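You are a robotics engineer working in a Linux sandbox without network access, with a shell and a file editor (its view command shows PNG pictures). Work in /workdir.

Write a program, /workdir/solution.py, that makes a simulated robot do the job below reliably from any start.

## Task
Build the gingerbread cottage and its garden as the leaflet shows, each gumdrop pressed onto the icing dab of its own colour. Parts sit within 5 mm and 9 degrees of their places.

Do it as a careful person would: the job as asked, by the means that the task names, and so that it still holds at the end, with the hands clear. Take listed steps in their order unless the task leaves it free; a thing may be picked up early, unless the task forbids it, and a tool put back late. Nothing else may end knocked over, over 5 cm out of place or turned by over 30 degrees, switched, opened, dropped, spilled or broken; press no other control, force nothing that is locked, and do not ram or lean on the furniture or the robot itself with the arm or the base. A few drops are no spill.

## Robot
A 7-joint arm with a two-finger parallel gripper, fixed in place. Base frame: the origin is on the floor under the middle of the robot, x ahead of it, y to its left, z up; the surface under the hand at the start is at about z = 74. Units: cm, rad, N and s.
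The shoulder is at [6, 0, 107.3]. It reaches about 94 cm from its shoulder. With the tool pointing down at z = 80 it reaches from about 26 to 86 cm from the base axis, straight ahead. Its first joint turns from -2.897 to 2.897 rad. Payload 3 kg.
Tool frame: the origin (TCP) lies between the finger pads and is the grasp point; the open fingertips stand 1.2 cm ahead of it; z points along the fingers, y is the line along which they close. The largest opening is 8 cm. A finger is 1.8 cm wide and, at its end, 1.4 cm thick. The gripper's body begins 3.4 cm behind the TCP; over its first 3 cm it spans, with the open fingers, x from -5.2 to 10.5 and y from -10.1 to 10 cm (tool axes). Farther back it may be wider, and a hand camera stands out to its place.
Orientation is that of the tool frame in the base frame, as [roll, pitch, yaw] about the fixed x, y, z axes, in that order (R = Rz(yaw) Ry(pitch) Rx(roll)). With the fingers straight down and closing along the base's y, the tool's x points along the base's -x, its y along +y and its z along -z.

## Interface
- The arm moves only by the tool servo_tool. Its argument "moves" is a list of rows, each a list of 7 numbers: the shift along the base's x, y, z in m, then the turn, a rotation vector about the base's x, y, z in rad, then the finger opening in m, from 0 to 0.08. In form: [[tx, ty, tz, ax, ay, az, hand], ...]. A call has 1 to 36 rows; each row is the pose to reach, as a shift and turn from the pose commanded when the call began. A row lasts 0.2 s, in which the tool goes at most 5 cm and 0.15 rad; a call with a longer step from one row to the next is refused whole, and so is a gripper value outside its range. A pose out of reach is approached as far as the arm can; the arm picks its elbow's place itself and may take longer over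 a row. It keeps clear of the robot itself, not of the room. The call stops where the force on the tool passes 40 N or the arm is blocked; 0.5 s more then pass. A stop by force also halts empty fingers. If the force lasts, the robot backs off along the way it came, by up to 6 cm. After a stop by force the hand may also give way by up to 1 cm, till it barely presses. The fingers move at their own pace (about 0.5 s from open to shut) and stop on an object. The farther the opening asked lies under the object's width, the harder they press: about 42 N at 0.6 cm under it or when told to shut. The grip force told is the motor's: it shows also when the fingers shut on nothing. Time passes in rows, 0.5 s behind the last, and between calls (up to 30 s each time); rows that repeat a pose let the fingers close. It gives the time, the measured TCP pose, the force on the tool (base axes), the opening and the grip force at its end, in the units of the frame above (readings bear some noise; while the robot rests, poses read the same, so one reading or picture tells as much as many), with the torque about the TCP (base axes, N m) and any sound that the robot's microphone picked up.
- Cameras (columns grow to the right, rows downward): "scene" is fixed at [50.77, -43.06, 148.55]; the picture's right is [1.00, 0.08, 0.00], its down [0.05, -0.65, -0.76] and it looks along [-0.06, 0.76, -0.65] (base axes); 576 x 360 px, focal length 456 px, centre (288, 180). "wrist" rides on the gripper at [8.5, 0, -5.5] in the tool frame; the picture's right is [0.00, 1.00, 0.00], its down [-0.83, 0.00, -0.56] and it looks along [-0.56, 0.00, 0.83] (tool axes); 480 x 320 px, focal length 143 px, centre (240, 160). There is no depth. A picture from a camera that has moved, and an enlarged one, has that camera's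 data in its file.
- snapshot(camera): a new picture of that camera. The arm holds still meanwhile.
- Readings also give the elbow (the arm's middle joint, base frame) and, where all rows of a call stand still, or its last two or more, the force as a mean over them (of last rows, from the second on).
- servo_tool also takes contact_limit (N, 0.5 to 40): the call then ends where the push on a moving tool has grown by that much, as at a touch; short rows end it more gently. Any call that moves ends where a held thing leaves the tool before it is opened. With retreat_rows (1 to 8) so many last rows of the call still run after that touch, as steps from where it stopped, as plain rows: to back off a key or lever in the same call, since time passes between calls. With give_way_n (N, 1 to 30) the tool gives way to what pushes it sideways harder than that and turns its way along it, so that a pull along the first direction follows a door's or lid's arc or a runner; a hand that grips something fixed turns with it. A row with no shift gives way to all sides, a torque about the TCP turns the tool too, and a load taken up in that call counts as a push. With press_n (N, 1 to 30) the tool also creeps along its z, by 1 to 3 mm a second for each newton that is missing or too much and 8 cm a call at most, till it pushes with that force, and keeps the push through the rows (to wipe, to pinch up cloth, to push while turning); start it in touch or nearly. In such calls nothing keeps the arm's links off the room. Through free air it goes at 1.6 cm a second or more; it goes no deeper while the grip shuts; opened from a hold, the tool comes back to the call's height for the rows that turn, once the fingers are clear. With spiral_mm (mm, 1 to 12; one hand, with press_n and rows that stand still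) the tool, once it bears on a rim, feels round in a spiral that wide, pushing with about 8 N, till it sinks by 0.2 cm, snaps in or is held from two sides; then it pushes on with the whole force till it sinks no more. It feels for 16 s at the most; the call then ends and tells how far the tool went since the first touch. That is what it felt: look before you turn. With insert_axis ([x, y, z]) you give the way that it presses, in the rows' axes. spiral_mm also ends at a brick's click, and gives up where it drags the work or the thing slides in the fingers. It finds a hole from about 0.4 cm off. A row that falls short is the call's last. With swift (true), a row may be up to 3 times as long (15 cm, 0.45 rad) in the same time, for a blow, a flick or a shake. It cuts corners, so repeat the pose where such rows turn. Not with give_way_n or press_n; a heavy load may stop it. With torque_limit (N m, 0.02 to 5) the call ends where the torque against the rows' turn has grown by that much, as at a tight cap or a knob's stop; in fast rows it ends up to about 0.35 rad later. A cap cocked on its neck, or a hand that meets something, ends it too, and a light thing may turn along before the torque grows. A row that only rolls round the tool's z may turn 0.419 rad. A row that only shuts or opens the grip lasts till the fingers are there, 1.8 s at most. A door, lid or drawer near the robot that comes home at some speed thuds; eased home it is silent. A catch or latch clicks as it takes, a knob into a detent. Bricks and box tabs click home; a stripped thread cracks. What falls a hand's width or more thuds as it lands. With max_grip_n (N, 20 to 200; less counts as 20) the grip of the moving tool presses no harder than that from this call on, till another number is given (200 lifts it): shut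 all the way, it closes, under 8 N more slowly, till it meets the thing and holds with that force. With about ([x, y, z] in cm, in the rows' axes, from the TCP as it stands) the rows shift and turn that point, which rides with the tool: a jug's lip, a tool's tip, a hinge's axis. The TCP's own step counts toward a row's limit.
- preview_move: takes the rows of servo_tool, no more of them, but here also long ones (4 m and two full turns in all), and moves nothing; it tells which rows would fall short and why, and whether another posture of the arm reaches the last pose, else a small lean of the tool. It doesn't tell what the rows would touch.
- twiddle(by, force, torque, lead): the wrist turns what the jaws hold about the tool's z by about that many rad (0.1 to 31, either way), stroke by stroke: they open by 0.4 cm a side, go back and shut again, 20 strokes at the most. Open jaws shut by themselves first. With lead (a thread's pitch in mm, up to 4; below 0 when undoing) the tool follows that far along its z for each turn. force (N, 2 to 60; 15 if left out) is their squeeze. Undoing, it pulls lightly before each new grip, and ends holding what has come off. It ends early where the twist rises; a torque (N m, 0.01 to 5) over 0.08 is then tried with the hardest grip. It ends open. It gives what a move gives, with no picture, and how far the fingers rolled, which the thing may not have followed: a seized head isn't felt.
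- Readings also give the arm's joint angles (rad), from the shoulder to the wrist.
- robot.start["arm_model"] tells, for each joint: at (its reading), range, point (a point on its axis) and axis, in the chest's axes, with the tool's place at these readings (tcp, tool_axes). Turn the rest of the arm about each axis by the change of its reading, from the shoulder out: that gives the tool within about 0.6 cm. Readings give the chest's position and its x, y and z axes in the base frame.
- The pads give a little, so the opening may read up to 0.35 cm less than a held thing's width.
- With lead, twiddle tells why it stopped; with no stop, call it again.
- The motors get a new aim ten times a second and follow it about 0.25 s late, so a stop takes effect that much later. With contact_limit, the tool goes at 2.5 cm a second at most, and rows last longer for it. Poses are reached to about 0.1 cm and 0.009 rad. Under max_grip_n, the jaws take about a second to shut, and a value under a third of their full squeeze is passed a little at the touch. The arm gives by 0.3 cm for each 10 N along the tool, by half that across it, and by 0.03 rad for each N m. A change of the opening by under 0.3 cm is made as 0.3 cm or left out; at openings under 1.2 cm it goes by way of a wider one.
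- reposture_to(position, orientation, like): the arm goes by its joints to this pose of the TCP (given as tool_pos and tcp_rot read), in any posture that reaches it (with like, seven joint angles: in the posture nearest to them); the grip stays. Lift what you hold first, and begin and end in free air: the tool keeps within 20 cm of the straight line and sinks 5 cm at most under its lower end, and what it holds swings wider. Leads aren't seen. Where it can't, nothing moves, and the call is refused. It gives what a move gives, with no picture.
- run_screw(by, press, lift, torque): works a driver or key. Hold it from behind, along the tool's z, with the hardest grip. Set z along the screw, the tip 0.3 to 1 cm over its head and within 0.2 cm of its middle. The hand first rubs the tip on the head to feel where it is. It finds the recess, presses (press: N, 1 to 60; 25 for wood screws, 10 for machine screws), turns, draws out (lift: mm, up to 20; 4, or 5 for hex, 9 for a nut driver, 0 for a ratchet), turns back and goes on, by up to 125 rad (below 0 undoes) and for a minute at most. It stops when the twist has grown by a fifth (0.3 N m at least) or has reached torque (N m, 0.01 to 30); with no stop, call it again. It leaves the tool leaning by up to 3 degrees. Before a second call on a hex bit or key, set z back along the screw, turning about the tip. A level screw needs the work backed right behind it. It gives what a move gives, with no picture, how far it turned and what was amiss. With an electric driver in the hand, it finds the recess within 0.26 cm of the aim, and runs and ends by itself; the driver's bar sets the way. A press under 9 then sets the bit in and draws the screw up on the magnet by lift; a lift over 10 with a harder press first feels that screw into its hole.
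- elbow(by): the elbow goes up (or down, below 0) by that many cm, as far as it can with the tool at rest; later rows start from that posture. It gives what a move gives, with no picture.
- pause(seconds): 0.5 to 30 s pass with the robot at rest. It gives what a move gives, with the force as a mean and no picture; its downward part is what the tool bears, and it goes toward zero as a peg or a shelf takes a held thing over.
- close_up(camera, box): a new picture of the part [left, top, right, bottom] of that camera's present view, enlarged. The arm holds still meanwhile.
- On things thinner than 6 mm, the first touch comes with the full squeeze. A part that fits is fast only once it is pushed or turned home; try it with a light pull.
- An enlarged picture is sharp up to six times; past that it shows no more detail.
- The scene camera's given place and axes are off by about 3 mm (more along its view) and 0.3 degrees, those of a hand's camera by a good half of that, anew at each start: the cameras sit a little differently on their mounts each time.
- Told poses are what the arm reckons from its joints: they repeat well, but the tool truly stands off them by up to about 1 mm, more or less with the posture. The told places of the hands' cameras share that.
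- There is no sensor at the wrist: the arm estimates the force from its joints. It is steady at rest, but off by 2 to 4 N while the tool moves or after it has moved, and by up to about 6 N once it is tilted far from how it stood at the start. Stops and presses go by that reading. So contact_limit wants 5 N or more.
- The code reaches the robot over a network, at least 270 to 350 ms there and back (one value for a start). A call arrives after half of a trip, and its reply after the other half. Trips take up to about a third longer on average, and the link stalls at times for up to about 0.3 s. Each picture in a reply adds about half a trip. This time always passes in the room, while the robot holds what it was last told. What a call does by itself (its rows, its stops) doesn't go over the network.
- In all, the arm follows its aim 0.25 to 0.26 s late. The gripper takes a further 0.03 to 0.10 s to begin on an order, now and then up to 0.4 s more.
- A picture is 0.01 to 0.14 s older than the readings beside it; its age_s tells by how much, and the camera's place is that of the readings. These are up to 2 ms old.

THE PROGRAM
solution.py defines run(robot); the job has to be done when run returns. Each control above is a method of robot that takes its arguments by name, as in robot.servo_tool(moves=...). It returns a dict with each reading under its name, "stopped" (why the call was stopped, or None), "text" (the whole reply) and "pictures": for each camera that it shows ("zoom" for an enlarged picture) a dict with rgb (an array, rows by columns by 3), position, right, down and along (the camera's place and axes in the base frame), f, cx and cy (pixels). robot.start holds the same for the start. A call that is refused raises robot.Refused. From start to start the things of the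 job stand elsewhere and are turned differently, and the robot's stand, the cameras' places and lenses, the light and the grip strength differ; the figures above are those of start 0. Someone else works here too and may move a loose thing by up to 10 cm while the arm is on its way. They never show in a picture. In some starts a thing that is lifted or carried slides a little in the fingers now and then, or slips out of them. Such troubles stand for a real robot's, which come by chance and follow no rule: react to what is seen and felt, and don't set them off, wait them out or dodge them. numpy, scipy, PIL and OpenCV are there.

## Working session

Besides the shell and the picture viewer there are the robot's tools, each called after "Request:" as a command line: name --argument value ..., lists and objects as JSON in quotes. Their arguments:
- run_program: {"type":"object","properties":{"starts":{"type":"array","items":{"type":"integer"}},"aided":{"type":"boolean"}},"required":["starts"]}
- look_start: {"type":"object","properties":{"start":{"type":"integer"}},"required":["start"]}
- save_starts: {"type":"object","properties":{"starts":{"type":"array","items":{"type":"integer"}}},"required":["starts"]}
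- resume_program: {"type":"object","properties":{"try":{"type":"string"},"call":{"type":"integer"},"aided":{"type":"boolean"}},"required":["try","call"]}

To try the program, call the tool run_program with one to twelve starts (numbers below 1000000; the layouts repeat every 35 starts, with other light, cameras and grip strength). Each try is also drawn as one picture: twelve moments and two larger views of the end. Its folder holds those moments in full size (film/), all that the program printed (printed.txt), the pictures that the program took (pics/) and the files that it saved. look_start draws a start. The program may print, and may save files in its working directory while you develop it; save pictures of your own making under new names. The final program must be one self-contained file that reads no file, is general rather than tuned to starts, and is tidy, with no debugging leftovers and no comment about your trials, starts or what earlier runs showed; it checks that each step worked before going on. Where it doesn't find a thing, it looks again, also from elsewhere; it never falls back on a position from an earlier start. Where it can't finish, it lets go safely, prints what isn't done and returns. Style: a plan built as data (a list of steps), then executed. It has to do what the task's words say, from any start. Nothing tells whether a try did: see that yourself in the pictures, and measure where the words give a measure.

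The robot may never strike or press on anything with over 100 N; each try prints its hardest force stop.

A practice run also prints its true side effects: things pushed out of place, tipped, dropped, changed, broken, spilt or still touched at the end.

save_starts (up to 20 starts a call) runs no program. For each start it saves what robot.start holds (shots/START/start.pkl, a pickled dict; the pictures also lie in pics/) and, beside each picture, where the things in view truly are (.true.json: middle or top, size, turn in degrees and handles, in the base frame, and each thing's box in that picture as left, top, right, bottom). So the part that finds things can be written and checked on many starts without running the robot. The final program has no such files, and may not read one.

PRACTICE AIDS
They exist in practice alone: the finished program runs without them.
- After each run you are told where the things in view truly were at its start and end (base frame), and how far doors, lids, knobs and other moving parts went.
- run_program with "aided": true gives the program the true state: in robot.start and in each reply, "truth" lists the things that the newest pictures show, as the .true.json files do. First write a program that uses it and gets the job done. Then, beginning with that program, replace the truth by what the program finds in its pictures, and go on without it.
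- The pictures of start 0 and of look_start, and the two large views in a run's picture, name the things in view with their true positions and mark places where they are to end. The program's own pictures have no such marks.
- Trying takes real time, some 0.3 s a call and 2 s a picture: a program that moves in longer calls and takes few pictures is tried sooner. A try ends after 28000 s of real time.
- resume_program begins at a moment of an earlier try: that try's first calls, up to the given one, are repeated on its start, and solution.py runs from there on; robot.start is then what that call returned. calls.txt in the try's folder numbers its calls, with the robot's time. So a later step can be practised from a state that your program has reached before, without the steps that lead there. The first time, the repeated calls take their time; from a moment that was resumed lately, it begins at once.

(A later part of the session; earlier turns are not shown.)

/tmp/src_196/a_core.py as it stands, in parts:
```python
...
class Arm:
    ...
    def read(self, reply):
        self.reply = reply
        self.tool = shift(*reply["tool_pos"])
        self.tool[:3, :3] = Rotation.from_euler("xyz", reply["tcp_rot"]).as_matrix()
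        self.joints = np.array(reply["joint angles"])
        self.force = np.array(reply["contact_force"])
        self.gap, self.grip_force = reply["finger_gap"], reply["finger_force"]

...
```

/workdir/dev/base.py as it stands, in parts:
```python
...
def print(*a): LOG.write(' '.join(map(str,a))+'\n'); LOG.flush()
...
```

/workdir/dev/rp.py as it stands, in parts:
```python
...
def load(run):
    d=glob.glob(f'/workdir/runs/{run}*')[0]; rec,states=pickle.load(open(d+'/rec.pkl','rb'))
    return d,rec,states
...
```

```bash
cd /workdir; python3 - <<'E'
import pickle,numpy as np
for s in (192,201,208):
    rec,_=pickle.load(open(f'runs/197_start{s}/rec.pkl','rb'))
    print(s); out=[]
    for i,(k,kw,r) in enumerate(rec):
        if k=='servo_tool' and len(kw['moves'])==1 and abs(kw['moves'][0][6]-0.0049)<1e-6:
            p=rec[i-1][2]
            j=i-1
            while not(rec[j][0]=='servo_tool' and rec[j][1]['moves'][-1][6]==0): j-=1
            cr='crash' in r['text']
            out.append(f"{'**' if cr else ''}{rec[j][2]['finger_gap']}/{rec[j][2]['finger_force']}>{p['finger_gap']}>{r['finger_gap']}/{r['finger_force']} {r['clock']-p['clock']:.2f}")
    print(' | '.join(out[:42]))
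rec,_=pickle.load(open(f'runs/197_start192/rec.pkl','rb'))
n=0
for k,kw,r in rec:
    if 'crash' in r.get('text',''):
        print(r['text'][:900]); n+=1
        if n==2: break
E
```

```text
192
0.0/32.8>2.11>0.59/8.3 1.20 | 0.0/32.9>2.11>0.59/8.2 1.20 | **0.0/32.3>2.11>0.4/0.0 1.20 | 0.0/32.9>1.49>0.59/8.3 1.30 | **0.0/31.7>1.49>0.4/0.1 1.00 | **0.0/32.3>2.11>0.4/0.0 1.20 | **0.0/32.4>2.11>0.63/9.6 1.20 | 0.0/30.6>1.29>0.59/7.4 1.20 | 0.0/32.9>1.29>0.56/7.3 1.00 | 0.0/32.5>1.29>0.59/7.7 1.20 | 0.0/32.8>1.29>0.59/7.6 1.20 | 0.0/32.2>1.29>0.56/7.9 1.00 | 0.0/32.5>1.29>0.56/7.5 1.20 | **0.0/28.8>1.49>0.59/8.3 1.10 | 0.0/32.9>2.11>0.59/8.3 1.20 | 0.0/32.3>2.11>0.59/8.0 1.30 | 0.0/32.3>2.11>0.59/8.3 1.20 | 0.0/32.7>2.11>0.59/8.0 1.40 | 0.0/31.9>2.11>0.59/8.0 1.20 | 0.0/32.7>2.11>0.59/7.7 1.20 | 0.0/32.5>1.49>0.59/8.4 1.20 | **0.0/32.2>1.49>0.59/8.6 1.00 | 0.0/33.0>2.11>0.59/8.1 1.20 | 0.0/32.7>2.11>0.59/7.7 1.20 | **0.0/32.8>2.11>0.59/7.8 1.20
201
**0.0/30.1>2.1>0.39/0.0 1.20 | 0.0/32.1>1.5>0.6/8.1 1.20 | **0.0/31.8>1.5>0.39/0.2 1.30 | 0.0/31.7>2.1>0.6/8.2 1.00 | 0.0/31.7>2.1>0.6/8.2 1.30 | 0.0/31.6>2.1>0.6/7.8 1.20 | 0.0/31.8>2.1>0.6/8.1 1.20 | 0.0/32.1>2.1>0.6/8.6 1.30 | 0.0/31.6>2.1>0.6/8.3 1.20 | 0.0/31.7>2.1>0.6/8.3 1.10 | 0.0/31.4>2.1>0.6/9.0 1.30 | 0.0/32.1>2.1>0.6/8.1 1.30 | 0.0/31.6>2.1>0.6/8.3 1.20 | 0.0/31.7>2.1>0.6/8.6 1.30 | 0.0/32.2>2.1>0.6/8.4 1.20 | 0.0/31.6>1.29>0.57/7.3 1.20 | 0.0/32.0>1.29>0.57/7.7 1.20 | 0.0/32.1>1.29>0.57/6.9 1.20 | 0.0/31.6>1.29>0.57/7.4 1.20 | 0.0/31.7>1.29>0.57/7.2 1.20 | 0.0/32.3>1.29>0.57/7.7 1.00 | 0.0/28.7>1.5>0.6/8.5 1.50 | 0.0/31.8>1.5>0.6/8.0 1.20 | 0.0/32.3>1.5>0.6/7.8 1.00 | **0.0/31.9>1.5>0.93/26.5 1.30 | 0.0/29.4>2.1>0.6/7.1 1.20 | 0.0/31.4>2.1>0.6/7.8 1.20 | 0.0/32.1>2.1>0.6/7.6 1.10 | 0.0/31.3>2.1>0.6/7.6 1.30 | 0.0/32.0>2.1>0.6/7.7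 1.30 | 0.0/32.0>2.1>0.6/7.6 1.30 | 0.0/32.1>1.5>0.6/8.2 1.20 | **0.0/31.8>1.5>0.6/8.4 1.20 | 0.0/31.9>2.1>0.6/8.2 1.30 | 0.0/32.3>2.1>0.6/7.9 1.20 | 0.0/32.2>2.1>0.6/8.0 1.30 | 0.0/31.7>2.1>0.6/8.7 1.20 | 0.0/31.3>2.1>0.6/8.4 1.30 | **0.0/32.8>2.1>0.6/8.3 1.30
208
0.0/30.4>2.11>0.59/7.9 1.30 | 0.0/30.1>2.11>0.59/7.7 1.20 | 0.0/29.9>2.11>0.59/8.0 1.30 | 0.0/30.5>2.11>0.59/7.9 1.30 | 0.0/30.3>2.11>0.59/7.8 1.20 | 0.0/29.8>2.11>0.59/8.2 1.30 | 0.0/29.8>1.52>0.59/7.9 1.30 | 0.0/30.3>1.52>0.59/8.0 1.20 | 0.0/30.1>1.52>0.59/8.1 1.30 | 0.0/30.4>1.52>0.59/7.3 1.20 | 0.0/30.6>1.52>0.59/7.5 1.20 | 0.0/29.8>1.52>0.59/7.9 1.10 | 0.0/30.5>2.11>0.59/7.7 1.30 | 0.0/30.7>2.11>0.59/7.7 1.20 | 0.0/30.4>2.11>0.59/7.7 1.20 | 0.0/30.4>2.11>0.59/8.1 1.30 | 0.0/30.4>2.11>0.59/7.5 1.30 | 0.0/30.0>2.11>0.59/8.0 1.30 | 0.0/30.6>2.11>0.59/8.2 1.20 | 0.0/30.6>2.11>0.59/7.6 1.10 | 0.0/29.3>2.11>0.59/7.3 1.40 | 0.0/30.7>2.11>0.59/7.6 1.20 | 0.0/29.9>2.11>0.59/7.9 1.20 | 0.0/29.9>2.11>0.59/8.0 1.20 | 0.0/30.2>1.29>0.55/6.7 1.30 | 0.0/30.3>1.29>0.55/7.1 1.20 | 0.0/30.0>1.29>0.55/7.1 1.30 | 0.0/30.4>1.29>0.55/6.9 1.20 | 0.0/30.1>1.29>0.55/7.3 1.20 | 0.0/30.4>1.29>0.55/6.8 1.10 | 0.0/29.4>1.52>0.59/7.6 1.40 | 0.0/30.3>1.52>0.59/8.0 1.20 | 0.0/29.8>1.52>0.59/7.7 1.00 | 0.0/30.3>1.52>0.59/7.5 1.30 | 0.0/30.5>1.52>0.59/7.4 1.30 | 0.0/29.7>1.52>0.59/8.2 1.20 | 0.0/30.7>2.11>0.59/7.3 1.20 | 0.0/30.7>2.11>0.59/7.2 1.20 | 0.0/29.9>2.11>0.59/7.5 1.30 | 0.0/30.1>2.11>0.59/7.4 1.30 | 0.0/30.1>2.11>0.59/7.6 1.20 | 0.0/31.4>2.11>0.59/7.2 1.20
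clock: 85.8
tool_pos: [34.51, 61.57, 81.38]
tcp_rot: [-3.133, 0.597, -2.765]
contact_force: [-0.2, -0.1, 0.6]
mean force: [-0.1, -0.1, 0.64]
ft_torque: [0.06, 0.26, 0.09]
finger_gap: 0.4
finger_force: 0.0
joint angles: [1.756, 0.806, -0.63, 1.944, -0.342, 0.161, 1.321]
elbow: [5.78, 27.91, 124.3]
joints allow a turn about the tool's z of: [1.745, -5.411]
chest position: [0.0, -0.0, 107.31]
chest axes: [[1.0, 0.0, 0.0], [0.0, 1.0, 0.0], [0.0, 0.0, 1.0]]
heard: crash
clock: 123.1
tool_pos: [33.22, 65.08, 81.33]
tcp_rot: [-3.14, 0.6, -2.763]
contact_force: [-0.8, -0.2, 1.0]
mean force: [-0.67, 0.06, 1.01]
ft_torque: [-0.1, 0.13, -0.11]
finger_gap: 0.4
finger_force: 0.1
joint angles: [1.581, 0.794, -0.435, 1.798, -0.653, 0.288, 1.546]
elbow: [9.21, 27.78, 124.09]
joints allow a turn about the tool's z of: [1.571, -5.411]
chest position: [0.0, -0.0, 107.31]
chest axes: [[1.0, 0.0, 0.0], [0.0, 1.0, 0.0], [0.0, 0.0, 1.0]]
heard: crash
```

```bash
cd /workdir; cat dev/x_meth.py dev/x_meth2.py; for r in runs/191_* runs/193_* runs/194_* runs/195_* runs/196_*; do echo "== $r"; cat $r/printed.txt | cut -c1-400; done
```

```text
def _run(robot):
    b=Builder(robot); arm=b.arm; b.survey(); used=[]; out=''; m=int(abs(b.board.T[0,3])*7)%len(METHODS)
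    def go(s):
        kw={'max_grip_n':200}; dz=0
        if 'g' in s: s,g=s.split('g'); kw['max_grip_n']=float(g)
        if 'z' in s: s,g=s.split('z'); dz=float(g)
        v=[float(x) for x in s.split(',')]; t=arm.reply['clock']
        r=robot.servo_tool(moves=[[0,0,dz/100*(k%2==0 and k<len(v)-1),0,0,0,o/100] for k,o in enumerate(v)],**kw)
        arm.read(r); arm.opening=v[-1]
        if 'crash' in r['text']: raise Trouble('crash@'+s)
        return f"{arm.gap}/{arm.grip_force:.0f}/{r['clock']-t:.1f}"
    b.locate(b.things[2]); b.locate=lambda t,L=b.locate: None if t.name=='big rack' else L(t)
    for step in PLAN[:12]:
        thing=next(t for t in b.things if t.name==step.part and t not in used); used.append(thing)
        if not thing.on_edge and thing.name!='wafer': continue
        out+='\n'+thing.name[:7]+':'; arm.heard=''; tag='?'
        try:
            ov=b.locate(thing.carrier or thing)
            choice=b.choose(thing,step,[])
            if choice is None: continue
            G,turn,_=choice; thing.T=thing.T@turn
            b.size_up(thing,G,ov); tool=stance(thing)@G
            arm.move(shift(z=3)@tool,shift(z=2)@tool,step=1.5); arm.move(tool,step=.6,contact_limit=8)
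            for j in range(PER if thing.on_edge else len(WAFER)):
                if thing.on_edge: meth=METHODS[m%len(METHODS)]; m+=1
                else: meth=WAFER[j]
                for k in range(REPS):
                    tag=f'{meth} #{k+1}'
                    res=[go(s) for s in meth.split('>')]
                    go('1.5' if thing.on_edge else '2.4')
                out+=f' [{meth} ok {res[-1].rsplit("/",1)[0]}]'
        except Trouble as e:
            out+=f" [X {tag} {'' if 'crash' in str(e) else e}{arm.gap}/{arm.grip_force:.0f}]"
        b.held=None; arm.jaws(1.5 if thing.on_edge else 2.4); arm.move(shift(z=4)@arm.aim,step=1.2)
    print(out)

def _run(robot):
    b=Builder(robot); arm=b.arm; b.survey(); used=[]; out=''; m=0
    def go(s):
        kw={'max_grip_n':200}; dz=0
        if 'g' in s: s,g=s.split('g'); kw['max_grip_n']=float(g)
        if 'z' in s: s,g=s.split('z'); dz=float(g)
        v=[float(x) for x in s.split(',')]; t=arm.reply['clock']
        r=robot.servo_tool(moves=[[0,0,dz/100*(k%2==0 and k<len(v)-1),0,0,0,o/100] for k,o in enumerate(v)],**kw)
        arm.read(r); arm.opening=v[-1]
        if 'crash' in r['text']: raise Trouble('crash@'+s)
        return f"{arm.gap}/{arm.grip_force:.0f}/{r['clock']-t:.1f}"
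    for step in [PLAN[4],PLAN[9],PLAN[7]]:
        m=0
        thing=next(t for t in b.things if t.name==step.part and t not in used); used.append(thing)
        if not thing.on_edge and thing.name!='wafer': continue
        out+='\n'+thing.name[:7]+':'; arm.heard=''; tag='?'
        try:
            ov=b.locate(thing.carrier or thing)
            choice=b.choose(thing,step,[])
            if choice is None: continue
            G,turn,_=choice; thing.T=thing.T@turn
            b.size_up(thing,G,ov); tool=stance(thing)@G
            if thing.name=='door':
                side=np.sign((inv(thing.T)@b.things[8].T)[1,3]); tool=stance(thing)@rot(x=.07*side)@G
            arm.move(shift(z=3)@tool,shift(z=2)@tool,step=1.5); arm.move(tool,step=.6,contact_limit=8)
            for j in range(PER if thing.on_edge else len(WAFER)):
                if thing.on_edge: meth=METHODS[m%len(METHODS)]; m+=1
                else: meth=WAFER[j]
                for k in range(REPS):
                    tag=f'{meth} #{k+1}'
                    res=[go(s) for s in meth.split('>')[(k>0 and thing.on_edge):]]
                    go(meth.split('>')[0] if thing.on_edge else '2.4')
                out+=f' {meth.split(">")[0]}'+('' if thing.on_edge else f'({res[0][:4]} {res[-1].rsplit("/",1)[0]})')
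        except Trouble as e:
            out+=f" [X {tag} {'' if 'crash' in str(e) else e}{arm.gap}/{arm.grip_force:.0f}]"
        b.held=None; arm.jaws(1.5 if thing.on_edge else 2.4); arm.move(shift(z=4)@arm.aim,step=1.2)
    print(out)
== runs/191_start192

wall: [X 1.0>.49 #1 crash@.49 0.4/0]
wall: [X .49g20 #1 crash@.49 0.4/0]
window : [X 1.2,.9,.6,.49 #1 crash@1.2,.9,.6,.49 0.4/0]
doorway: [.69 ok 0.66/0/1.0] [1.0g20>.49g20 ok 0.49/0/1.2]
door: [X .49,.49,.49z.1 #2 crash@.49,.49,.49 0.49/39]
wafer: [X 1.2g20 #2 crash@1.2 1.32/9]
forked : [X .69>.25 #1 crash@.25 0.59/21]
pointed: [X .8>.4 #3 crash@.4 0.59/9]
fence: [1.2>.49 ok 0.59/8/1.2] [X .69>.49 #1 crash@.49 0.59/9]
fence: [X 1.0>.49 #2 crash@.49 0.59/9]
== runs/191_start201

wall: [X 1.0>.49 #2 crash@.49 0.39/0]
wall: [X .49g20 #1 crash@.49 0.0/8]
window : [X 1.2,.9,.6,.49 #1 crash@1.2,.9,.6,.49 0.39/0]
doorway: [X ? the big rack isn't in sight 1.5/0]
door: [.69 ok 0.6/0/1.2] [X 1.0g20>.49g20 #4 crash@.49 0.51/39]
wafer: [1.2g20 ok 1.41/0/1.2] [1.8>1.2 ok 1.32/19/1.0] [1.45>1.1 ok 1.32/12/1.0]
forked : [X .49,.49,.49z.1 #1 crash@.49,.49,.49 0.6/8]
pointed: [X .69>.25 #1 crash@.25 0.57/22]
fence: [.8>.4 ok 0.6/13/1.6] [1.2>.49 ok 0.6/8/1.2]
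fence: [X .69>.49 #1 crash@.49 0.6/8]
== runs/193_start192

wall: [X 1.8>.49 #2 0.4/0]
wall: [1.1>.49 ok 0.59/8] [2.0>.49 ok 0.59/9] [1.2>.49 ok 0.59/9] [2.2>.49 ok 0.59/8]
window : [X ? the window gable has been moved1.49/0]
doorway: [1.2>.49 ok 0.59/9] [1.3>.49 ok 0.59/8] [X 1.8>.49 #1 0.73/36]
door: [X 1.1>.49 #2 0.66/42]
wafer: [X 1.5>1.2 #2 1.32/9]
forked : [2.0>.49 ok 0.59/9] [1.2>.49 ok 0.59/8] [2.2>.49 ok 0.59/8] [1.2>.49 ok 0.59/8]
pointed: [X 1.3>.49 #2 0.59/5]
fence: [X 1.8>.49 #2 0.59/8]
fence: [1.1>.49 ok 0.59/8] [2.0>.49 ok 0.59/9] [1.2>.49 ok 0.59/9] [2.2>.49 ok 0.59/8]
== runs/193_start201

wall: [1.2>.49 ok 0.6/8] [2.2>.49 ok 0.6/8] [1.2>.49 ok 0.6/8] [1.3>.49 ok 0.6/8]
wall: [X 1.8>.49 #2 0.39/0]
window : [1.1>.49 ok 0.6/8] [2.0>.49 ok 0.6/8] [1.2>.49 ok 0.6/8] [2.2>.49 ok 0.6/8]
doorway: [1.2>.49 ok 0.6/8] [1.3>.49 ok 0.6/8] [X 1.8>.49 #2 0.63/40]
door: [X 1.1>.49 #2 0.75/23]
wafer: [1.5>1.2 ok 1.32/8] [1.45>1.15 ok 1.35/8] [1.6>1.25 ok 1.35/4]
forked : [2.0>.49 ok 0.6/8] [1.2>.49 ok 0.6/8] [2.2>.49 ok 0.6/8] [1.2>.49 ok 0.6/9]
pointed: [X 1.3>.49 #2 0.6/5]
fence: [X 1.8>.49 #3 0.6/9]
fence: [1.1>.49 ok 0.6/8] [2.0>.49 ok 0.6/8] [1.2>.49 ok 0.6/8] [2.2>.49 ok 0.6/8]
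== runs/193_start208

wall: [1.3>.49 ok 0.59/8] [1.8>.49 ok 0.59/7] [1.1>.49 ok 0.59/8] [2.0>.49 ok 0.59/8]
wall: [X 1.2>.49 #2 0.41/0]
window : [2.2>.49 ok 0.59/8] [1.2>.49 ok 0.59/8] [1.3>.49 ok 0.59/8] [1.8>.49 ok 0.59/8]
doorway: [1.1>.49 ok 0.59/8] [2.0>.49 ok 0.59/8] [1.2>.49 ok 0.59/8] [2.2>.49 ok 0.63/7]
door: [X 1.2>.49 #2 0.7/20]
wafer: [1.5>1.2 ok 1.33/10] [1.45>1.15 ok 1.29/11] [1.6>1.25 ok 1.33/5]
forked : [1.3>.49 ok 0.59/8] [1.8>.49 ok 0.59/8] [1.1>.49 ok 0.59/8] [2.0>.49 ok 0.59/7]
pointed: [X 1.2>.49 #2 0.7/20]
fence: [2.2>.49 ok 0.59/8] [1.2>.49 ok 0.59/8] [1.3>.49 ok 0.59/8] [1.8>.49 ok 0.59/7]
fence: [X 1.1>.49 #4 0.59/7]
== runs/194_start165

door: [X 2.0>.49 #2 0.83/24]
pointed: 2.0 [X 2.1>.49 #1 0.69/26]
wafer: 1.42(1.41 1.33/7) 1.35(1.37 1.32/10) 2.9(2.86 1.36/4) 2.8(2.76 1.36/3) 3.0(2.95 1.36/2) 1.6(1.55 1.32/12) 2.4(2.35 1.32/12) 2.4(2.44 1.33/7)
== runs/194_start192

door: [X 2.0>.49 #2 0.73/23]
pointed: [X 2.0>.49 #2 0.73/36]
wafer: 1.42(1.42 1.32/12) [X 1.35>1.05 #2 0.86/0]
== runs/194_start208

door: [X 2.0>.49 #2 0.67/21]
pointed: [X 2.0>.49 #2 0.74/17]
wafer: 1.42(1.41 1.29/12) 1.35(1.41 1.29/17) [X 2.9>1.25 #3 0.0/8]
== runs/194_start211

door: [X 2.0>.49 #2 0.69/17]
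pointed: [X 2.0>.49 #2 1.19/25]
wafer: [X ? the wafer has been moved2.38/0]
== runs/195_start165

door: 0.57/5/1.1>1.27 LH:0.57/4/1.1>1.27 [X L #1 0.87/23/1.6]
pointed: 0.39/0/1.2>1.48 P:0.55/0/1.2>1.55 L:0.59/0/1.2>1.48 LH:0.57/0/1.3>1.48 I:0.52/0/1.3>1.53
forked : 0.59/5/1.2>1.48 LH:0.59/5/1.2>1.48 [X L #1 0.67/26/1.1]
fence: 0.6/5/1.2>1.5 LH:0.6/5/1.2>1.5 L:0.6/5/1.3>1.5 P:0.6/5/1.2>1.5 I:0.6/5/1.2>1.5
== runs/195_start192

door: 0.56/7/1.2>1.25 LH:0.56/7/1.0>1.25 [X L #1 1.02/27/1.9]
pointed: 0.4/0/1.2>1.49 P:0.4/0/1.3>1.52 L:0.43/0/1.2>1.52 LH:0.4/0/1.2>1.49 I:0.59/0/1.3>1.49
forked : 0.59/8/1.2>1.49 LH:0.59/8/1.2>1.49 [X L #1 1.22/41/1.5]
fence: [X first 0.49/5/1.2]
== runs/196_start192

forked : [X first 0.76/35/1.2]
pointed: 0.59/8/1.2>1.49 LH:0.59/8 LHY:0.59/8 [X LHW #2 1.02/35/1.2]
door: 0.59/7/1.2>1.29 [X P #1 0.99/29/2.0]
== runs/196_start201

forked : 0.6/8/1.2>1.5 LHW:0.6/8 LHY:0.6/8 [X LHB #2 0.66/39/1.4]
pointed: 0.6/8/1.1>1.5 LH:0.6/8 LHY:0.6/8 LHW:0.6/8 [X P #1 0.72/41/1.1]
door: 0.57/7/1.1>1.26 [X P #1 0.66/19/2.0]
== runs/196_start208

forked : 0.59/8/1.1>1.52 LHW:0.59/7 LHY:0.59/8 LHB:0.59/8 P:0.59/8 I:0.59/7
pointed: 0.59/7/1.2>1.48 LH:0.59/7 LHY:0.59/8 LHW:0.59/7 [X P #1 0.7/20/1.9]
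door: 0.55/7/1.1>1.26 [X P #1 0.74/21/1.6]
```

```bash
cd /workdir; ls dev; python3 - <<'E'
import glob,re,collections,json,os
# table of asked openings -> readings from calls.txt of old runs
f=sorted(glob.glob('runs/*/calls.txt'))
print(len(f)); print(open(f[5]).read()[:600])
E
for r in runs/00* runs/01* runs/02* runs/03*; do s=$(wc -c < $r/printed.txt 2>/dev/null); echo -n "$(basename $r):$s "; done
```

```text
an.py
an2.py
an3.py
an4.py
an5.py
an6.py
b1.py
b2.py
b3.py
b4.py
base.py
brk.py
brk2.py
c1.py
c2.py
cal1.py
cal2.py
cal3.py
calls.py
ch.py
ch2.py
col1.py
crashes.py
d1.py
d2.py
d3.py
ds.py
e1.py
e2.py
e3.py
e_tmp.py
ed.py
f1.py
f2.py
first2.py
forces.py
g1.py
g2.py
g3.py
g4.py
g5.py
g6.py
g7.py
g8.py
h1.py
h2.py
h3.py
hook.py
j1.py
j2.py
j3.py
j4.py
k1.py
l1.py
l2.py
lib.py
ls.sh
main.py
mkres.py
mont.py
o1.py
o2.py
o3.py
o4.py
p1.py
p2.py
p3.py
p4.py
p5.py
p6.py
p7.py
p8.py
q1.py
r1.py
r2.py
r3.py
res.sh
rp.py
s1.py
s2.py
s3.py
s4.py
s5.py
sl.py
slips.py
slips2.py
st.py
st2.py
st3.py
st4.py
st5.py
st6.py
st7.py
stages.py
sum.py
t1.py
t2.py
t3.py
t4.py
t5.py
t6.py
tools.py
tr.py
v1.py
var.txt
w1.py
w2.py
w3.py
x_air.py
x_all.py
x_bend.py
x_bend2.py
x_drift.py
x_fence.py
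x_frag.py
x_grip.py
x_jit.py
x_meth.py
x_meth2.py
x_miss.py
x_miss2.py
x_off.py
x_press.py
x_probe.py
x_push.py
x_rack.py
x_replay.py
x_replay2.py
x_roll.py
x_scan.py
x_seq.py
x_stat.py
x_stat2.py
x_tok.py
x_touch.py
x_trim.py
x_weak.py
x_whip.py
x_why.py
x_xz.py
z1.py
z2.py
z3.py
436
1 3.3 s servo_tool
2 4.8 s servo_tool
3 6.5 s servo_tool
4 8.2 s servo_tool
5 9.3 s servo_tool
6 10.4 s servo_tool
7 11.5 s servo_tool
8 13.1 s servo_tool
9 14.6 s servo_tool
10 15.7 s servo_tool
11 17.3 s servo_tool
12 19.0 s servo_tool
13 20.7 s servo_tool
14 21.9 s servo_tool
15 23.6 s servo_tool
16 24.8 s servo_tool
17 25.9 s servo_tool
18 27.0 s servo_tool
19 28.1 s servo_tool
20 29.2 s servo_tool
21 30.3 s servo_tool
22 31.9 s servo_tool
23 33.5 s servo_tool
24 35.0 s servo_tool
25 39.6 s servo_tool
26 41.0 s servo_tool
27 42.6 s servo_tool
28 44.4 s servo_tool
29 46.0 s servo_tool
30 47
003_start3:540 004_start3:3173 005_start20:9922 006_start20:0 007_start20:0 008_start20:0 009_start20:0 010_start20:0 011_start20:0 011_start26:0 011_start27:0 012_start20:0 013_start1:0 013_start20:0 013_start55:0 014_start20:0 014_start55:0 015_start20:0 016_start20:0 016_start55:0 016_start90:0 017_start1:0 017_start16:0 017_start19:0 017_start26:0 017_start27:0 017_start7:0 018_start20:0 019_start1:0 019_start19:0 019_start26:0 019_start27:0 019_start45:0 019_start57:0 019_start64:0 019_start7:0 020_start1:0 020_start19:0 020_start27:0 020_start57:0 020_start64:0 021_start1:0 021_start19:0 021_start27:0 021_start57:0 021_start64:0 022_start20:0 023_start38:0 023_start48:0 023_start49:0 023_start60:0 023_start63:0 023_start67:0 024_start38:0 025_start60:0 026_start38:0 026_start61:0 027_start38:0 027_start50:0 027_start61:0 027_start68:0 028_start38:0 028_start50:0 028_start61:0 028_start68:0 029_start50:0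 030_start70:0 030_start71:0 030_start74:0 030_start76:0 030_start77:0 030_start79:0 031_start105:0 031_start106:169 031_start107:0 031_start108:0 031_start109:0 031_start110:0 032_start106:1266 033_start106:430 034_start106:547 035_start106:173 036_start106:1227 037_start111:106 037_start112:106 037_start113:100 038_start111:106 038_start112:0 038_start113:0 038_start114:0 039_start111:100 039_start112:106 039_start113:106 039_start114:94 
```

```bash
cd /workdir; head -c 1800 runs/004_start3/printed.txt; echo; cat dev/x_air.py dev/x_touch.py dev/x_trim.py | cut -c1-220 | head -70; python3 - <<'E'
import glob,pickle,collections,os
tab=collections.defaultdict(list)
for f in sorted(glob.glob('runs/1[6-9]*/rec.pkl'))+sorted(glob.glob('runs/0[0-4]*/rec.pkl')):
    try: rec=pickle.load(open(f,'rb')); rec=rec[0] if isinstance(rec,tuple) else rec
    except Exception: continue
    for i,(k,kw,r) in enumerate(rec):
        if k=='servo_tool' and i and len(kw['moves'])==1 and 0.003<kw['moves'][0][6]<0.0075 and kw.get('max_grip_n',200)==200 and 'finger_gap' in rec[i-1][2]:
            tab[round(kw['moves'][0][6]*100,2)].append((rec[i-1][2]['finger_gap'],r['finger_gap'],r['finger_force']))
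for a in sorted(tab): 
    v=tab[a]; print(a,len(v),v[::max(1,len(v)//7)][:8])
E
```

```text
[{'name': 'iced cake board', 'centre': [48.3, 31.2, 75.1], 'size': [29.0, 24.0, 2.2], 'yaw': 54.0, 'tilt': 0, 'foot_top_z': [74.0, 76.2]}, {'name': 'gingerbread side wall', 'centre': [31.5, 45.2, 78.2], 'size': [12.8, 0.6, 6.9], 'yaw': 45.0, 'tilt': 0, 'foot_top_z': [74.8, 81.7]}]
move 7 err [-0.01  0.01 -0.02] [-0.0052  0.0013  0.0006] None [-0.5, 0.0, -2.5] 8.02 0.0 t 2.2 1.39
clock: 2.2
tool_pos: [44.99, 20.01, 103.98]
tcp_rot: [-3.138, -0.004, -2.541]
contact_force: [-0.5, 0.0, -2.5]
ft_torque: [-0.01, -0.07, -0.06]
finger_gap: 8.02
finger_force: 0.0
joint angles: [0.365, -0.291, 0.108, 2.471, 0.033, 0.963, -0.152]
elbow: [4.6, 0.39, 139.9]
joints allow a turn about the tool's z of: [2.269, -3.665]
chest position: [0.01, -0.01, 107.29]
chest axes: [[1.0, 0.0001, 0.0], [-0.0001, 1.0, 0.0001], [0.0, -0.0001, 1.0]] dict_keys(['stopped', 'text', 'clock', 'tool_pos', 'tcp_rot', 'contact_force', 'ft_torque', 'finger_gap', 'finger_force', 'joint angles', 'elbow', "joints allow a turn about the tool's z of", 'chest position', 'chest axes', 'truth', 'pictures']) {}
move 5 err [ 0.01 -0.08  0.08] [ 0.006  -0.0002 -0.0026] None [-1.3, -1.3, -3.4] 8.02 0.1 t 4.8 1.51
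1.90 times; it has an f, cx and cy of its own 0.48
3.54 times; it has an f, cx and cy of its own 0.57
3.54 times; it has an f, cx and cy of its own 0.48
4.05 times; it has an f, cx and cy of its own 0.53
4.04 times; it has an f, cx and cy of its own 0.49
move 13 err [-0.05  0.07 -0.08] [-0.0006  0.0017  0.0019] None [1.2, -0.9, -3.9] 8.02 0.1 t 11.3 2.5
1.89 times; it has an f, cx and cy of its own 0.6
3.99 times; it has an f, cx and cy of its own 0.54
3.57 times; it has an f, cx and cy of its own 0.51
3.57 times; it has an f, cx and cy of its own 0.47
3.99 times; it has an f, cx and cy of its own 0.44
move 17 err 

def _run(robot):
    def go(*ops,dz=0.):
        t0=go.t; r=robot.servo_tool(moves=[[0,0,dz*(k+1)/100,0,0,0,o/100] for k,o in enumerate(ops)]); go.t=r['clock']
        return f"{r['finger_gap']:.2f}"[1:]+('' if go.t-t0<1.15+.2*len(ops) else f'*{go.t-t0:.1f}')
    go.t=0
    for pre,asks in (((1.5,1.0),(.72,.7,.68,.65,.48,.44,.4,.35,.31)),((1.5,1.1),(.8,.7,.5,.4)),((1.5,),(.9,.72,.7,.68,.64,.6,.5)),((1.5,.8),(.5,.44,.4,.35,.31,.28,.2)),((1.5,.6),(.3,.28,.2,.1,0.))):
        for dz in (0,.05):
            o=f'{pre} dz{dz}: '
            for a in asks:
                o+=f'{a}:'
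                for rep in range(2):
                    go(0.); [go(p) for p in pre]; o+=go(a,dz=dz*(-1)**rep)+' '
                o+='| '
            print(o)

SEQS=[[(0.6,0,20)]*5,[(0.6,0,200)]*3,[(0.6,0.15,20)]*5]
def _run(robot):
    b=Builder(robot); arm=b.arm; tr=robot.start['truth']
    arm.jaws(0.); print('shut',arm.grip_force)
    k=0
    for name,z in (('doorway gable',8.7),('window gable',8.7),('side wall',6.35),('forked',7.2),('pointed',8.2),('red gingerbread door',4.75)):
      for t in [t for t in tr if name in t['name']]:
        T=shift(*t['centre'][:2],74.8)@rot(z=np.radians(t['yaw']))
        opts=[T@shift(0,0,z)@hand_down(h,tl)@shift(z=-.3) for tl in (0,0.15,-.15,.3,-.3) for h in (0,np.pi)]
        opts=[o for o in opts if not b.strain(o)]
        if not opts or 'door' in name and 'gable' not in name: continue
        tool=opts[0]
        arm.move(shift(z=max(0,100-arm.aim[2,3]))@arm.aim); up=shift(z=100-tool[2,3])@tool
        arm.follow(arm.arc(arm.aim,up,arm.solve(up),0)); arm.jaws(1.5); arm.move(shift(z=3.5)@tool); arm.heard=''
        print(name,end=': ')
        for n,v in enumerate(SEQS[k%3]):
            arm.jaws(0.); arm.jaws(1.5); arm.move(shift(z=2)@tool,step=1.5); arm.move(tool,step=.6)
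            g0=arm.jaws(v[0]); f0=arm.grip_force
            if 'crash' in arm.heard: print('BROKE at touch',end=' '); break
            t0=arm.reply['clock']; arm.opening=v[1]; arm.follow([arm.aim],max_grip_n=v[2]); print(f"{v[1:]}:{g0:.2f}/{f0:.0f}>{arm.gap:.2f}/{arm.grip_force:.0f}/{arm.reply['clock']-t0:.1f}",end=' ')
            if 'crash' in arm.heard: print('BROKE',end=' '); break
            arm.opening=1.5; arm.follow([arm.aim],max_grip_n=200); arm.move(shift(z=3.5)@tool,step=1.5)
        print(); k+=1
        arm.opening=1.8; arm.follow([arm.aim],max_grip_n=200); arm.move(shift(z=4)@tool,step=1.5)
"""x_trim.py y phi 'lo-hi*n@open ...'"""
import sys
open('/workdir/solution.py','w').write('''
import numpy as np
from scipy.spatial.transform import Rotation as R
def run(robot):
    s=robot.start; M=R.from_euler('xyz',s['tcp_rot']).as_matrix(); h=s['tool_pos'][2]-74.8; cur=[np.zeros(6)]; out=''
    Y=M[:,1]; A=np.cross([0,0,1.],Y); y,phi=%s,%s
    ask=lambda o: robot.servo_tool(moves=[[0,0,0,0,0,0,o/100]])
    def go(p,z,op):
        want=np.r_[Y*(y+p*h)+[0,0,z],A*p]; d=want-cur[0]; cur[0]=want
        robot.servo_tool(moves=[[*(d[:3]/100*k).tolist(),*(d[3:]*k).tolist(),op/100] for k in (.25,.5,.75,1,1)])
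    op=1.5; go(0,0,op)
    for tok in %r.split():
        a,n=tok.split('*'); n,o2=n.split('@'); lo,hi=map(float,a.split('-')); go(0,0,op); go(0,4,op); op=float(o2)
        for t in range(40):
            ask(0 if hi<.42 else 6); ask(op); g=ask(.49)['finger_gap']
            if lo<=g<=hi: break
        ask(op); go(0,0,op); out+=f' | {g}({t})@{op}:'
        for p in (0,phi,-phi):
            go(p,0,op)
            for k in range(int(n)):
                r=ask(.49)
                if 'crash' in r['text']: print(out,f'X at {p} {k+1}'); return
                ask(op)
            out+=f" {r['finger_force']}"
    print(out)
'''%tuple(sys.argv[1:4]))
0.4 8 [(0.79, 0.59, 9.3), (0.79, 0.59, 9.3), (0.79, 0.59, 9.2), (0.81, 0.6, 8.4), (0.81, 0.6, 12.1), (0.81, 0.6, 11.9), (0.81, 0.6, 11.9), (0.81, 0.6, 12.9)]
0.46 878 [(1.5, 0.59, 7.0), (1.5, 0.58, 6.7), (0.59, 0.59, 4.6), (0.57, 0.57, 5.2), (1.31, 0.6, 9.0), (1.81, 0.6, 8.8), (1.5, 0.4, 0.0), (1.0, 0.6, 7.4)]
0.49 1837 [(1.5, 0.6, 5.8), (1.48, 0.61, 6.3), (1.51, 0.59, 8.5), (1.5, 0.6, 8.4), (1.29, 0.56, 6.7), (1.2, 0.6, 7.8), (1.99, 1.19, 24.6), (2.11, 0.59, 7.7)]
0.5 20 [(1.5, 0.6, 5.3), (1.5, 0.6, 5.0), (1.5, 0.6, 5.0), (1.5, 0.6, 4.8), (1.5, 0.6, 5.4), (1.5, 0.6, 8.9), (1.5, 0.6, 8.9), (1.5, 0.6, 9.0)]
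0.69 14 [(1.49, 0.59, 0.2), (1.49, 0.76, 0.1), (1.52, 0.66, 0.0), (1.49, 0.59, 0.1), (1.5, 0.6, 0.2), (1.5, 0.6, 0.0), (1.5, 0.6, 0.1)]
```

```bash
cd /workdir; for f in $(grep -l "dz0" runs/*/printed.txt); do echo == $f; cat $f | cut -c1-260; done | head -30; for f in $(grep -l "^shut" runs/*/printed.txt | head -4); do echo == $f; cat $f | cut -c1-260; done; for r in runs/14* runs/15* runs/16[3-9]* runs/17* runs/18*; do s=$(wc -c < $r/printed.txt); [ $s -gt 0 ] && echo "$(basename $r): $(head -c 230 $r/printed.txt | tr '\n' ' ')"; done | tail -75
```

```text
== runs/053_start159/printed.txt
(1.5, 1.0) dz0: 0.72:.81*1.5 .81*1.5 | 0.7:.62*1.5 .77*1.6 | 0.68:.62 .64*1.6 | 0.65:.62*1.5 .64*1.7 | 0.48:.40*1.4 .40 | 0.44:.40 .40 | 0.4:.40 .40 | 0.35:.40 .40*1.5 | 0.31:.40 .40 | 
(1.5, 1.0) dz0.05: 0.72:.79*1.6 .68 | 0.7:.68*1.5 .77*1.5 | 0.68:.57*1.4 .59 | 0.65:.57*1.5 .59 | 0.48:.40 .40 | 0.44:.40 .40 | 0.4:.40 .40 | 0.35:.40 .40 | 0.31:.40 .40 | 
(1.5, 1.1) dz0: 0.8:.79*1.5 .81*1.6 | 0.7:.62*1.4 .62*1.5 | 0.5:.40 .40 | 0.4:.40 .40 | 
(1.5, 1.1) dz0.05: 0.8:.79 .84*1.6 | 0.7:.77*1.5 .59*1.4 | 0.5:.40 .40 | 0.4:.40 .40 | 
(1.5,) dz0: 0.9:.99 .99 | 0.72:.79 .79 | 0.7:.59 .59 | 0.68:.59 .59 | 0.64:.59 .59 | 0.6:.59 .59 | 0.5:.40*1.4 .40 | 
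(1.5,) dz0.05: 0.9:.99 .99 | 0.72:.79 .79 | 0.7:.59 .59 | 0.68:.59 .59 | 0.64:.59 .59 | 0.6:.59 .59 | 0.5:.40 .40 | 
(1.5, 0.8) dz0: 0.5:.40*1.6 .42*1.6 | 0.44:.42*1.6 .40*1.5 | 0.4:.42 .48 | 0.35:.29*1.5 .40*1.5 | 0.31:.40*1.4 .24 | 0.28:.18 .20*1.5 | 0.2:.18 .22 | 
(1.5, 0.8) dz0.05: 0.5:.57*1.6 .42*1.5 | 0.44:.42*1.6 .42*1.6 | 0.4:.42*1.5 .37 | 0.35:.40*1.7 .42*1.5 | 0.31:.29*1.5 .24 | 0.28:.22*1.7 .22*1.5 | 0.2:.18*1.5 .22*1.6 | 
(1.5, 0.6) dz0: 0.3:.20*1.7 .33*1.6 | 0.28:.79 .08*1.6 | 0.2:.11*1.7 .20*2.1 | 0.1:.00 .00 | 0.0:.00*1.4 .00 | 
(1.5, 0.6) dz0.05: 0.3:.24*1.6 .37*1.9 | 0.28:.31*1.6 .18*1.5 | 0.2:.20*2.1 .24*2.1 | 0.1:.00 .00 | 0.0:.00 .00 | 
Traceback (most recent call last):
  File "solution.py", line 1478, in run
    log('END clock',SPY.rec[-1][2].get('clock')); pickle.dump((SPY.rec,SPY.states),open('rec.pkl','wb')); pickle.dump(SPY.shots,open('shots.pkl','wb'))
                                                                                                          ~~~~~~~~~~~^^^^^^^^^^^^^^^^^^^^^^^^^^^^^^^^^^
AttributeError: Can't get local object 'Spy.__getattr__.<locals>.g'
== runs/079_start146/printed.txt
shut 17.7
doorway gable: (0, 20):0.61/0>0.78/20/1.6 BROKE 
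window gable: BROKE at touch 
side wall: (0.15, 20):0.54/21>0.54/21/1.0 (0.15, 20):0.61/0>0.00/4/1.4 BROKE 
side wall: (0, 20):0.61/0>0.54/24/1.5 BROKE 
forked: (0, 200):0.61/0>0.58/25/1.3 BROKE 
pointed: (0.15, 20):0.61/1>0.58/24/1.1 BROKE 
140_start190: 1.5:1.5/0.1/1.2 1.0:1.01/0.0/1.2 .42,.49:0.59/4.6/1.4 1.5:1.5/0.1/1.2 1.0:1.01/0.1/1.2 .42,.49:0.59/5.2/1.2 1.5:1.5/0.0/1.4 1.0:1.01/0.0/1.0 .42,.49:0.73/22.1/1.2X 1.5:1.5/0.0/1.2 1.0:1.01/0.1/1.2 .42,.49:0.66/22.1/1.5  
141_start165: (1.0,)-1.0:0.99/0.1 (0.42, 0.49):0.41/0.0X (1.5,):1.5/0.1 (1.0,):0.99/0.0 (0.42, 0.49):0.41/0.1 (1.5,):1.5/0.0 (1.0,):0.99/0.0 (0.42, 0.49):0.41/0.1 (1.5,):1.5/0.0 (1.0,):0.99/0.0 (1.0,)1.0:0.99/0.1 (0.42, 0.49):0.41/0.1 (1.5,):1.
142_start163: (1.0,)-1.0:1.0/0.2 (0.42, 0.49):0.59/4.6 (1.5,):1.52/0.1 (1.0,):1.0/0.1 (0.42, 0.49):0.59/5.1 (1.5,):1.52/0.0 (1.0,):1.0/0.1 (0.42, 0.49):0.59/5.1 (1.5,):1.52/0.0 (1.0,):1.0/0.0 (1.0,)1.0:1.0/0.0 (0.42, 0.49):0.67/21.7X (1.5,):1.4
143_start165: 1.5>.8>.42,.49 0.8>5.0/1.8 0.8>5.1/2.0 0.8>5.8/1.4 0.8>5.5/1.8 0.8>5.7/1.5 0.8>5.3/1.8 0.8>5.7/1.8 0.8>5.2/1.4  H1.5>1.0>.47 0.99>0.1/1.2  X .47 0.41 
144_start163: 1.5>.8>.42,.49 0.81>4.7/1.8 0.81>5.2/1.7 0.81>3.9/1.4 0.81>5.0/1.9 0.81>4.6/1.7 0.81>5.2/1.8 0.81>4.8/1.8 0.81>4.7/1.9  H1.5>1.0>.47 1.0>23.1/1.4  X .47 0.59 
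147_start182: (0.43,) {} 0.41 0.0 1.0 CRASH stopped in row 1: the held thing left the tool; the commanded pose is now the measured one 
148_start182: (0,) {'max_grip_n': 20} 0.0 8.1 1.0 CRASH stopped in row 1: the held thing left the tool; the commanded pose is now the measured one 
150_start163: (0.49,) {} 0.59 4.5 1.0  None (0.15,) {} 0.59 4.9 5.8  None (0.15, 0.15, 0.15) {} 0.59 4.7 1.4  None (0,) {} 0.59 4.9 5.8  None (0, 0, 0) {} 0.59 4.7 1.5  None 
151_start163: (0,) 0 {} 0.59 4.5 5.8  None clock: 181.1 tool_pos: [34.36, 71.01, 87.29] tcp_rot: [3.142, 0.003, -2.751] contact_force: [0.8, 0.2, -1.4] mean force: [0.66, 0.31, -1.3] ft_torque: [-0.04, -0.09, -0.05] finger_gap: 0.59 finger_forc
152_start165: H1.5>1.0>.43,.6 0.99>0.0/1.9  X .43,.6 0.6 
153_start165: y.12:1.5>1.0>.42,.49*2 0.99>0.6/4.9/1.4 0.99>0.6/4.9/1.4  y.2:1.5>1.0>.42,.49*2 0.99>0.6/5.7/1.2 0.99>0.6/5.7/1.4  y.06:1.5>1.0>.42,.49*2 0.99>0.6/5.3/1.5 0.99>0.41/0.0/1.4  X 
156_start165: T.52*5 13:1.06>0.6/2.0/1.5 13:1.06>0.6/1.8/1.3 9:1.06>0.6/2.8/1.4 2:1.06>0.6/2.4/1.2 8:1.06>0.6/1.9/1.3  T.48*8 6:1.05>0.41/0.0/1.2  X 
157_start163: T.52*5 2:1.07>0.59/2.0/1.4 2:1.07>0.59/2.9/1.2 6:1.07>0.59/1.7/1.4 2:1.07>0.59/1.7/1.5 2:1.07>0.59/2.0/1.3  T.48*8 1:1.04>0.59/3.0/1.4 4:1.04>0.59/3.0/1.2 8:1.04>0.59/2.3/1.5 2:1.04>0.59/3.1/1.5 4:1.04>0.59/3.6/1.4 3:1.04>0.59/2.4
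158_start165: H1.5>1.1>.49 1.11>5.1/1.3 1.11>5.5/1.3 1.11>5.3/1.3 1.11>5.1/1.2 1.11>5.3/1.2 1.11>4.9/1.2 1.11>4.4/1.0 1.11>5.2/1.1  H1.5>1.2>.49 1.2>5.0/1.0 1.2>5.5/1.3 1.2>4.7/1.0 1.2>5.1/1.0 1.2>5.2/1.1 1.2>5.1/1.2 1.2>5.9/1.2 1.2>0.0/1.5  X 
159_start163: H1.5>1.1>.49 1.11>4.8/1.2 1.11>4.9/1.2 1.11>5.0/1.2 1.11>4.0/1.2 1.11>4.7/1.1 1.11>5.1/1.2 1.11>5.0/1.2 1.11>4.8/1.2  H1.5>1.2>.49 1.18>4.6/1.2 1.18>4.6/1.4 1.18>5.0/1.3 1.18>5.3/1.2 1.18>5.5/1.2 1.18>4.7/1.2 1.18>4.4/1.1 1.18>5.1
163_start192: [(1.0, 34), (1.1, 12), (1.2, 189), (1.3, 52), (1.4, 9), (1.6, 4)] [(1.0, 42), (1.1, 9), (1.2, 179), (1.3, 63), (1.4, 3), (1.5, 2), (1.6, 2)] [(34, (0.43, 0.0, 1.3), (1.52, 0.0, 1.0)), (66, (0.43, 0.0, 1.3), (1.52, 0.0, 1.0)), (99,
163_start201: [(1.0, 16), (1.1, 34), (1.2, 117), (1.3, 123), (1.4, 6), (1.5, 2), (1.6, 2)] [(1.0, 27), (1.1, 25), (1.2, 143), (1.3, 99), (1.4, 2), (1.5, 3), (1.6, 1)] [(31, (0.42, 0.1, 1.1), (1.53, 0.1, 1.2)), (64, (0.42, 0.0, 1.3), (1.53, 0.0,
164_start192: 0.47 {(1.49, 0.4, False, False): 12} 0.48 {(1.49, 0.4, False, False): 12} 0.49 {(1.49, 0.4, False, False): 60} 0.495 {(1.49, 0.4, False, False): 16} 0.5 {(1.49, 0.4, False, False): 12} 0.505 {(1.49, 0.59, False, False): 8} 0.51 {(
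164_start201: 0.47 {(1.5, 0.39, False, False): 12} 0.48 {(1.5, 0.39, False, False): 12} 0.49 {(1.5, 0.39, False, False): 60} 0.495 {(1.5, 0.39, False, False): 16} 0.5 {(1.5, 0.39, False, False): 12} 0.505 {(1.5, 0.6, False, False): 8} 0.51 {(1.
165_start192: o.49:0.59/40.5/1.6 CRASH 
166_start192: o.69:0.59/0.1/1.2 | y.1(0.09) o.69:0.59/0.0/1.2 | y-.1(-0.14) o.69:0.59/0.0/1.2 | y.2(0.18) o.69:0.59/0.0/1.0 | y-.2(-0.23) o.69:0.59/0.1/1.3 | y0(0.04) o.49:0.59/7.0/1.2 | y.1(0.13) o.49:0.59/8.3/1.0 | y-.1(-0.08) o.49:0.59/9.1/1
167_start192: o.49:0.59/40.9/1.4 CRASH 
168_start192: | y-.08(-0.09) o.49:0.46/38.4/1.8 CRASH 
169_start192: o.49:0.4/0.1/1.3 o.5:0.4/0.0/1.2 o.505:0.59/0.1/1.2 o0:0.0/32.5/1.2 o.49:0.59/41.4/1.5 CRASH 
170_start192: | x.3(0.04) | w.02(0.02) o.49:0.59/8.8/1.0  
171_start192: o.69:0.59/0.1/1.2 o.49:0.49/40.5/1.4 CRASH 
172_start192: | w.02(-0.04) o.49:0.59/8.4/1.2  
173_start192: o.5:0.59/41.5/1.4 CRASH 
174_start192: 20 0:0.0/0.1 0:0.0/0.2 1.5:1.49/0.1 0.49:0.4/0.0 1.5:1.49/0.1 0.49:0.4/0.0 1.5:1.49/0.1 22 0:0.0/24.0 0:0.0/24.3 1.5:1.49/0.1 0.49:0.4/0.0 1.5:1.49/0.0 0.49:0.4/0.1 1.5:1.49/0.0 24 0:0.0/9.0 0:0.0/9.0 1.5:1.49/0.0 0.49:0.4/0.1 1.5
175_start192: |y.12 8.8 |y-.12 8.4 |y.12 8.1 |y-.12 8.2 |y.12 8.3 |y-.12 8.3 |y.12 8.7 |y-.12 8.4 |y.12 8.3 |y-.12 8.9 |y.12 8.2 |y-.12 8.3 |y.12 7.8 |y-.12 8.3 |y.12 8.1 |y-.12 8.8 4.5 CRASH 
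176_start201: |y.12 8.4 |y-.12 7.9 |y.12 8.3 |y-.12 8.0 |y.12 7.8 |y-.12 8.0 |y.12 8.4 |y-.12 7.8 |y.12 8.5 |y-.12 38.9 CRASH 
177_start201:  | -.28,.03: X at 2 
178_start192:  | -.06,.07: X at 1 
179_start192: 2.0: | 1.49>0.4 1.49>0.4 1.49>0.4 1.49>0.4 1.49>0.4 | 1.49>0.4 1.49>0.4 1.49>0.4 1.49>0.4 1.49>0.4 2.5: | 1.49>0.4 1.49>0.4 1.49>0.4 1.49>0.4 1.49>0.4 | 1.49>0.4 1.49>0.4 1.49>0.4 1.49>0.4 1.49>0.4 3: | 1.49>0.4 1.49>0.4 1.49>0.4 
179_start196: 2.0: | 1.49>0.41 1.49>0.41 1.49>0.41 1.49>0.41 1.49>0.41 | 1.49>0.41 1.49>0.41 1.49>0.41 1.49>0.41 1.49>0.41 2.5: | 1.49>0.41 1.49>0.41 1.49>0.41 1.49>0.41 1.49>0.41 | 1.49>0.41 1.49>0.41 1.49>0.41 1.49>0.41 1.49>0.41 3: | 1.49>0.
180_start192:  | 0.53(6)@1.5: X at 0 2 
181_start201:  | 0.54(5)@1.5: X at 0 2 
182_start192:  | 2.3,-.3: X at 1 
183_start201:  | 0,-1.2: X at 3 
184_start165:  | wall 4.8 | wall 4.9 | windo 5.6 | doorw 4.6 | door X2 | forke 5.3 | point X2 | fence 5.7 | fence 5.1 
184_start182:  | wall 8.4 | wall 8.5 | windo 8.8 | doorw 8.6 | door X2 | forke 9.0 | point X2 | fence 9.0 | fence 9.2 
184_start192:  | wall X1 | wall X2 | windo X2 | doorw X1 | door X2 | forke X1 | point X2 | fence X2 | fence X1 
184_start201:  | wall X2 | wall X2 | windo X1 | doorw ? | door X2 | forke X2 | point X2 | fence X2 | fence X2 
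185_start192:  | wall X y0.3w0#3 | wall ? | windo ? | doorw ? | door X y0.3w0#2 | forke X y0.12w0#3 | point X y0.3w0#3 | fence X y0.06w0#2 | fence X y0.06w0#1 
185_start201:  | wall X y0.18w0#3 | wall ? | windo ? | doorw ? | door X y0.3w0#2 | forke X y0.18w0#1 | point X y0.3w0#3 | fence X y0.06w0#3 | fence X y0.06w0#1 
186_start192:  | wall X y0w0#1 | wall X y0w0#1 | windo X y0w0.09#1 | doorw ? | door X y0w0.12#2 | forke X y0w0.02#1 | point X y0w0.12#2 | fence X y0w0#1 | fence X y0w0#1 
186_start201:  | wall X y0w0#1 | wall X y0w0#1 | windo ? | doorw ? | door X y0w0.12#2 | forke X y0w0.09#1 | point X y0w0.12#2 | fence X y0w0.04#3 | fence X y0w0.04#2 
187_start192:  | wall X y0w0#3 | wall X y0w0#1 | windo ? | doorw ok8.6 | door X y0w0#2 | forke X y0w0#4 | point ? | fence X y0w0#4 | fence ok8.4 
188_start192:  | wall X y0w0#2 | wall X y0w0#2 | windo X y0w0#2 | doorw X y0w0#3 | door X y0w0#2 | forke X y0w0#2 | point X y0w0#3 | fence X y0w0#2 | fence X y0w0#2 
188_start201:  | wall X y0w0#2 | wall X y0w0#3 | windo X y0w0#2 | doorw X y0w0#1 | door X y0w0#2 | forke X y0w0#2 | point X y0w0#2 | fence X y0w0#2 | fence X y0w0#2 
189_start192:  | wall ok9.2 | wall ok8.9 | windo ok8.3 | doorw ok8.3 | door ok6.9 | roof ok12.9 | roof ?1 has been moved | wafer X2 | forke ok8.1 | point ok8.3 | fence X2 | fence ok8.6 | red g ok12.2 
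189_start201:  | wall ok8.6 | wall ok7.9 | windo ok8.0 | doorw ok8.5 | door ok7.2 | roof ok12.3 | roof ok12.1 | wafer ok8.7 | forke ok8.3 | point ok7.8 | fence ok8.0 | fence ok8.4 | red g ok12.2 
```

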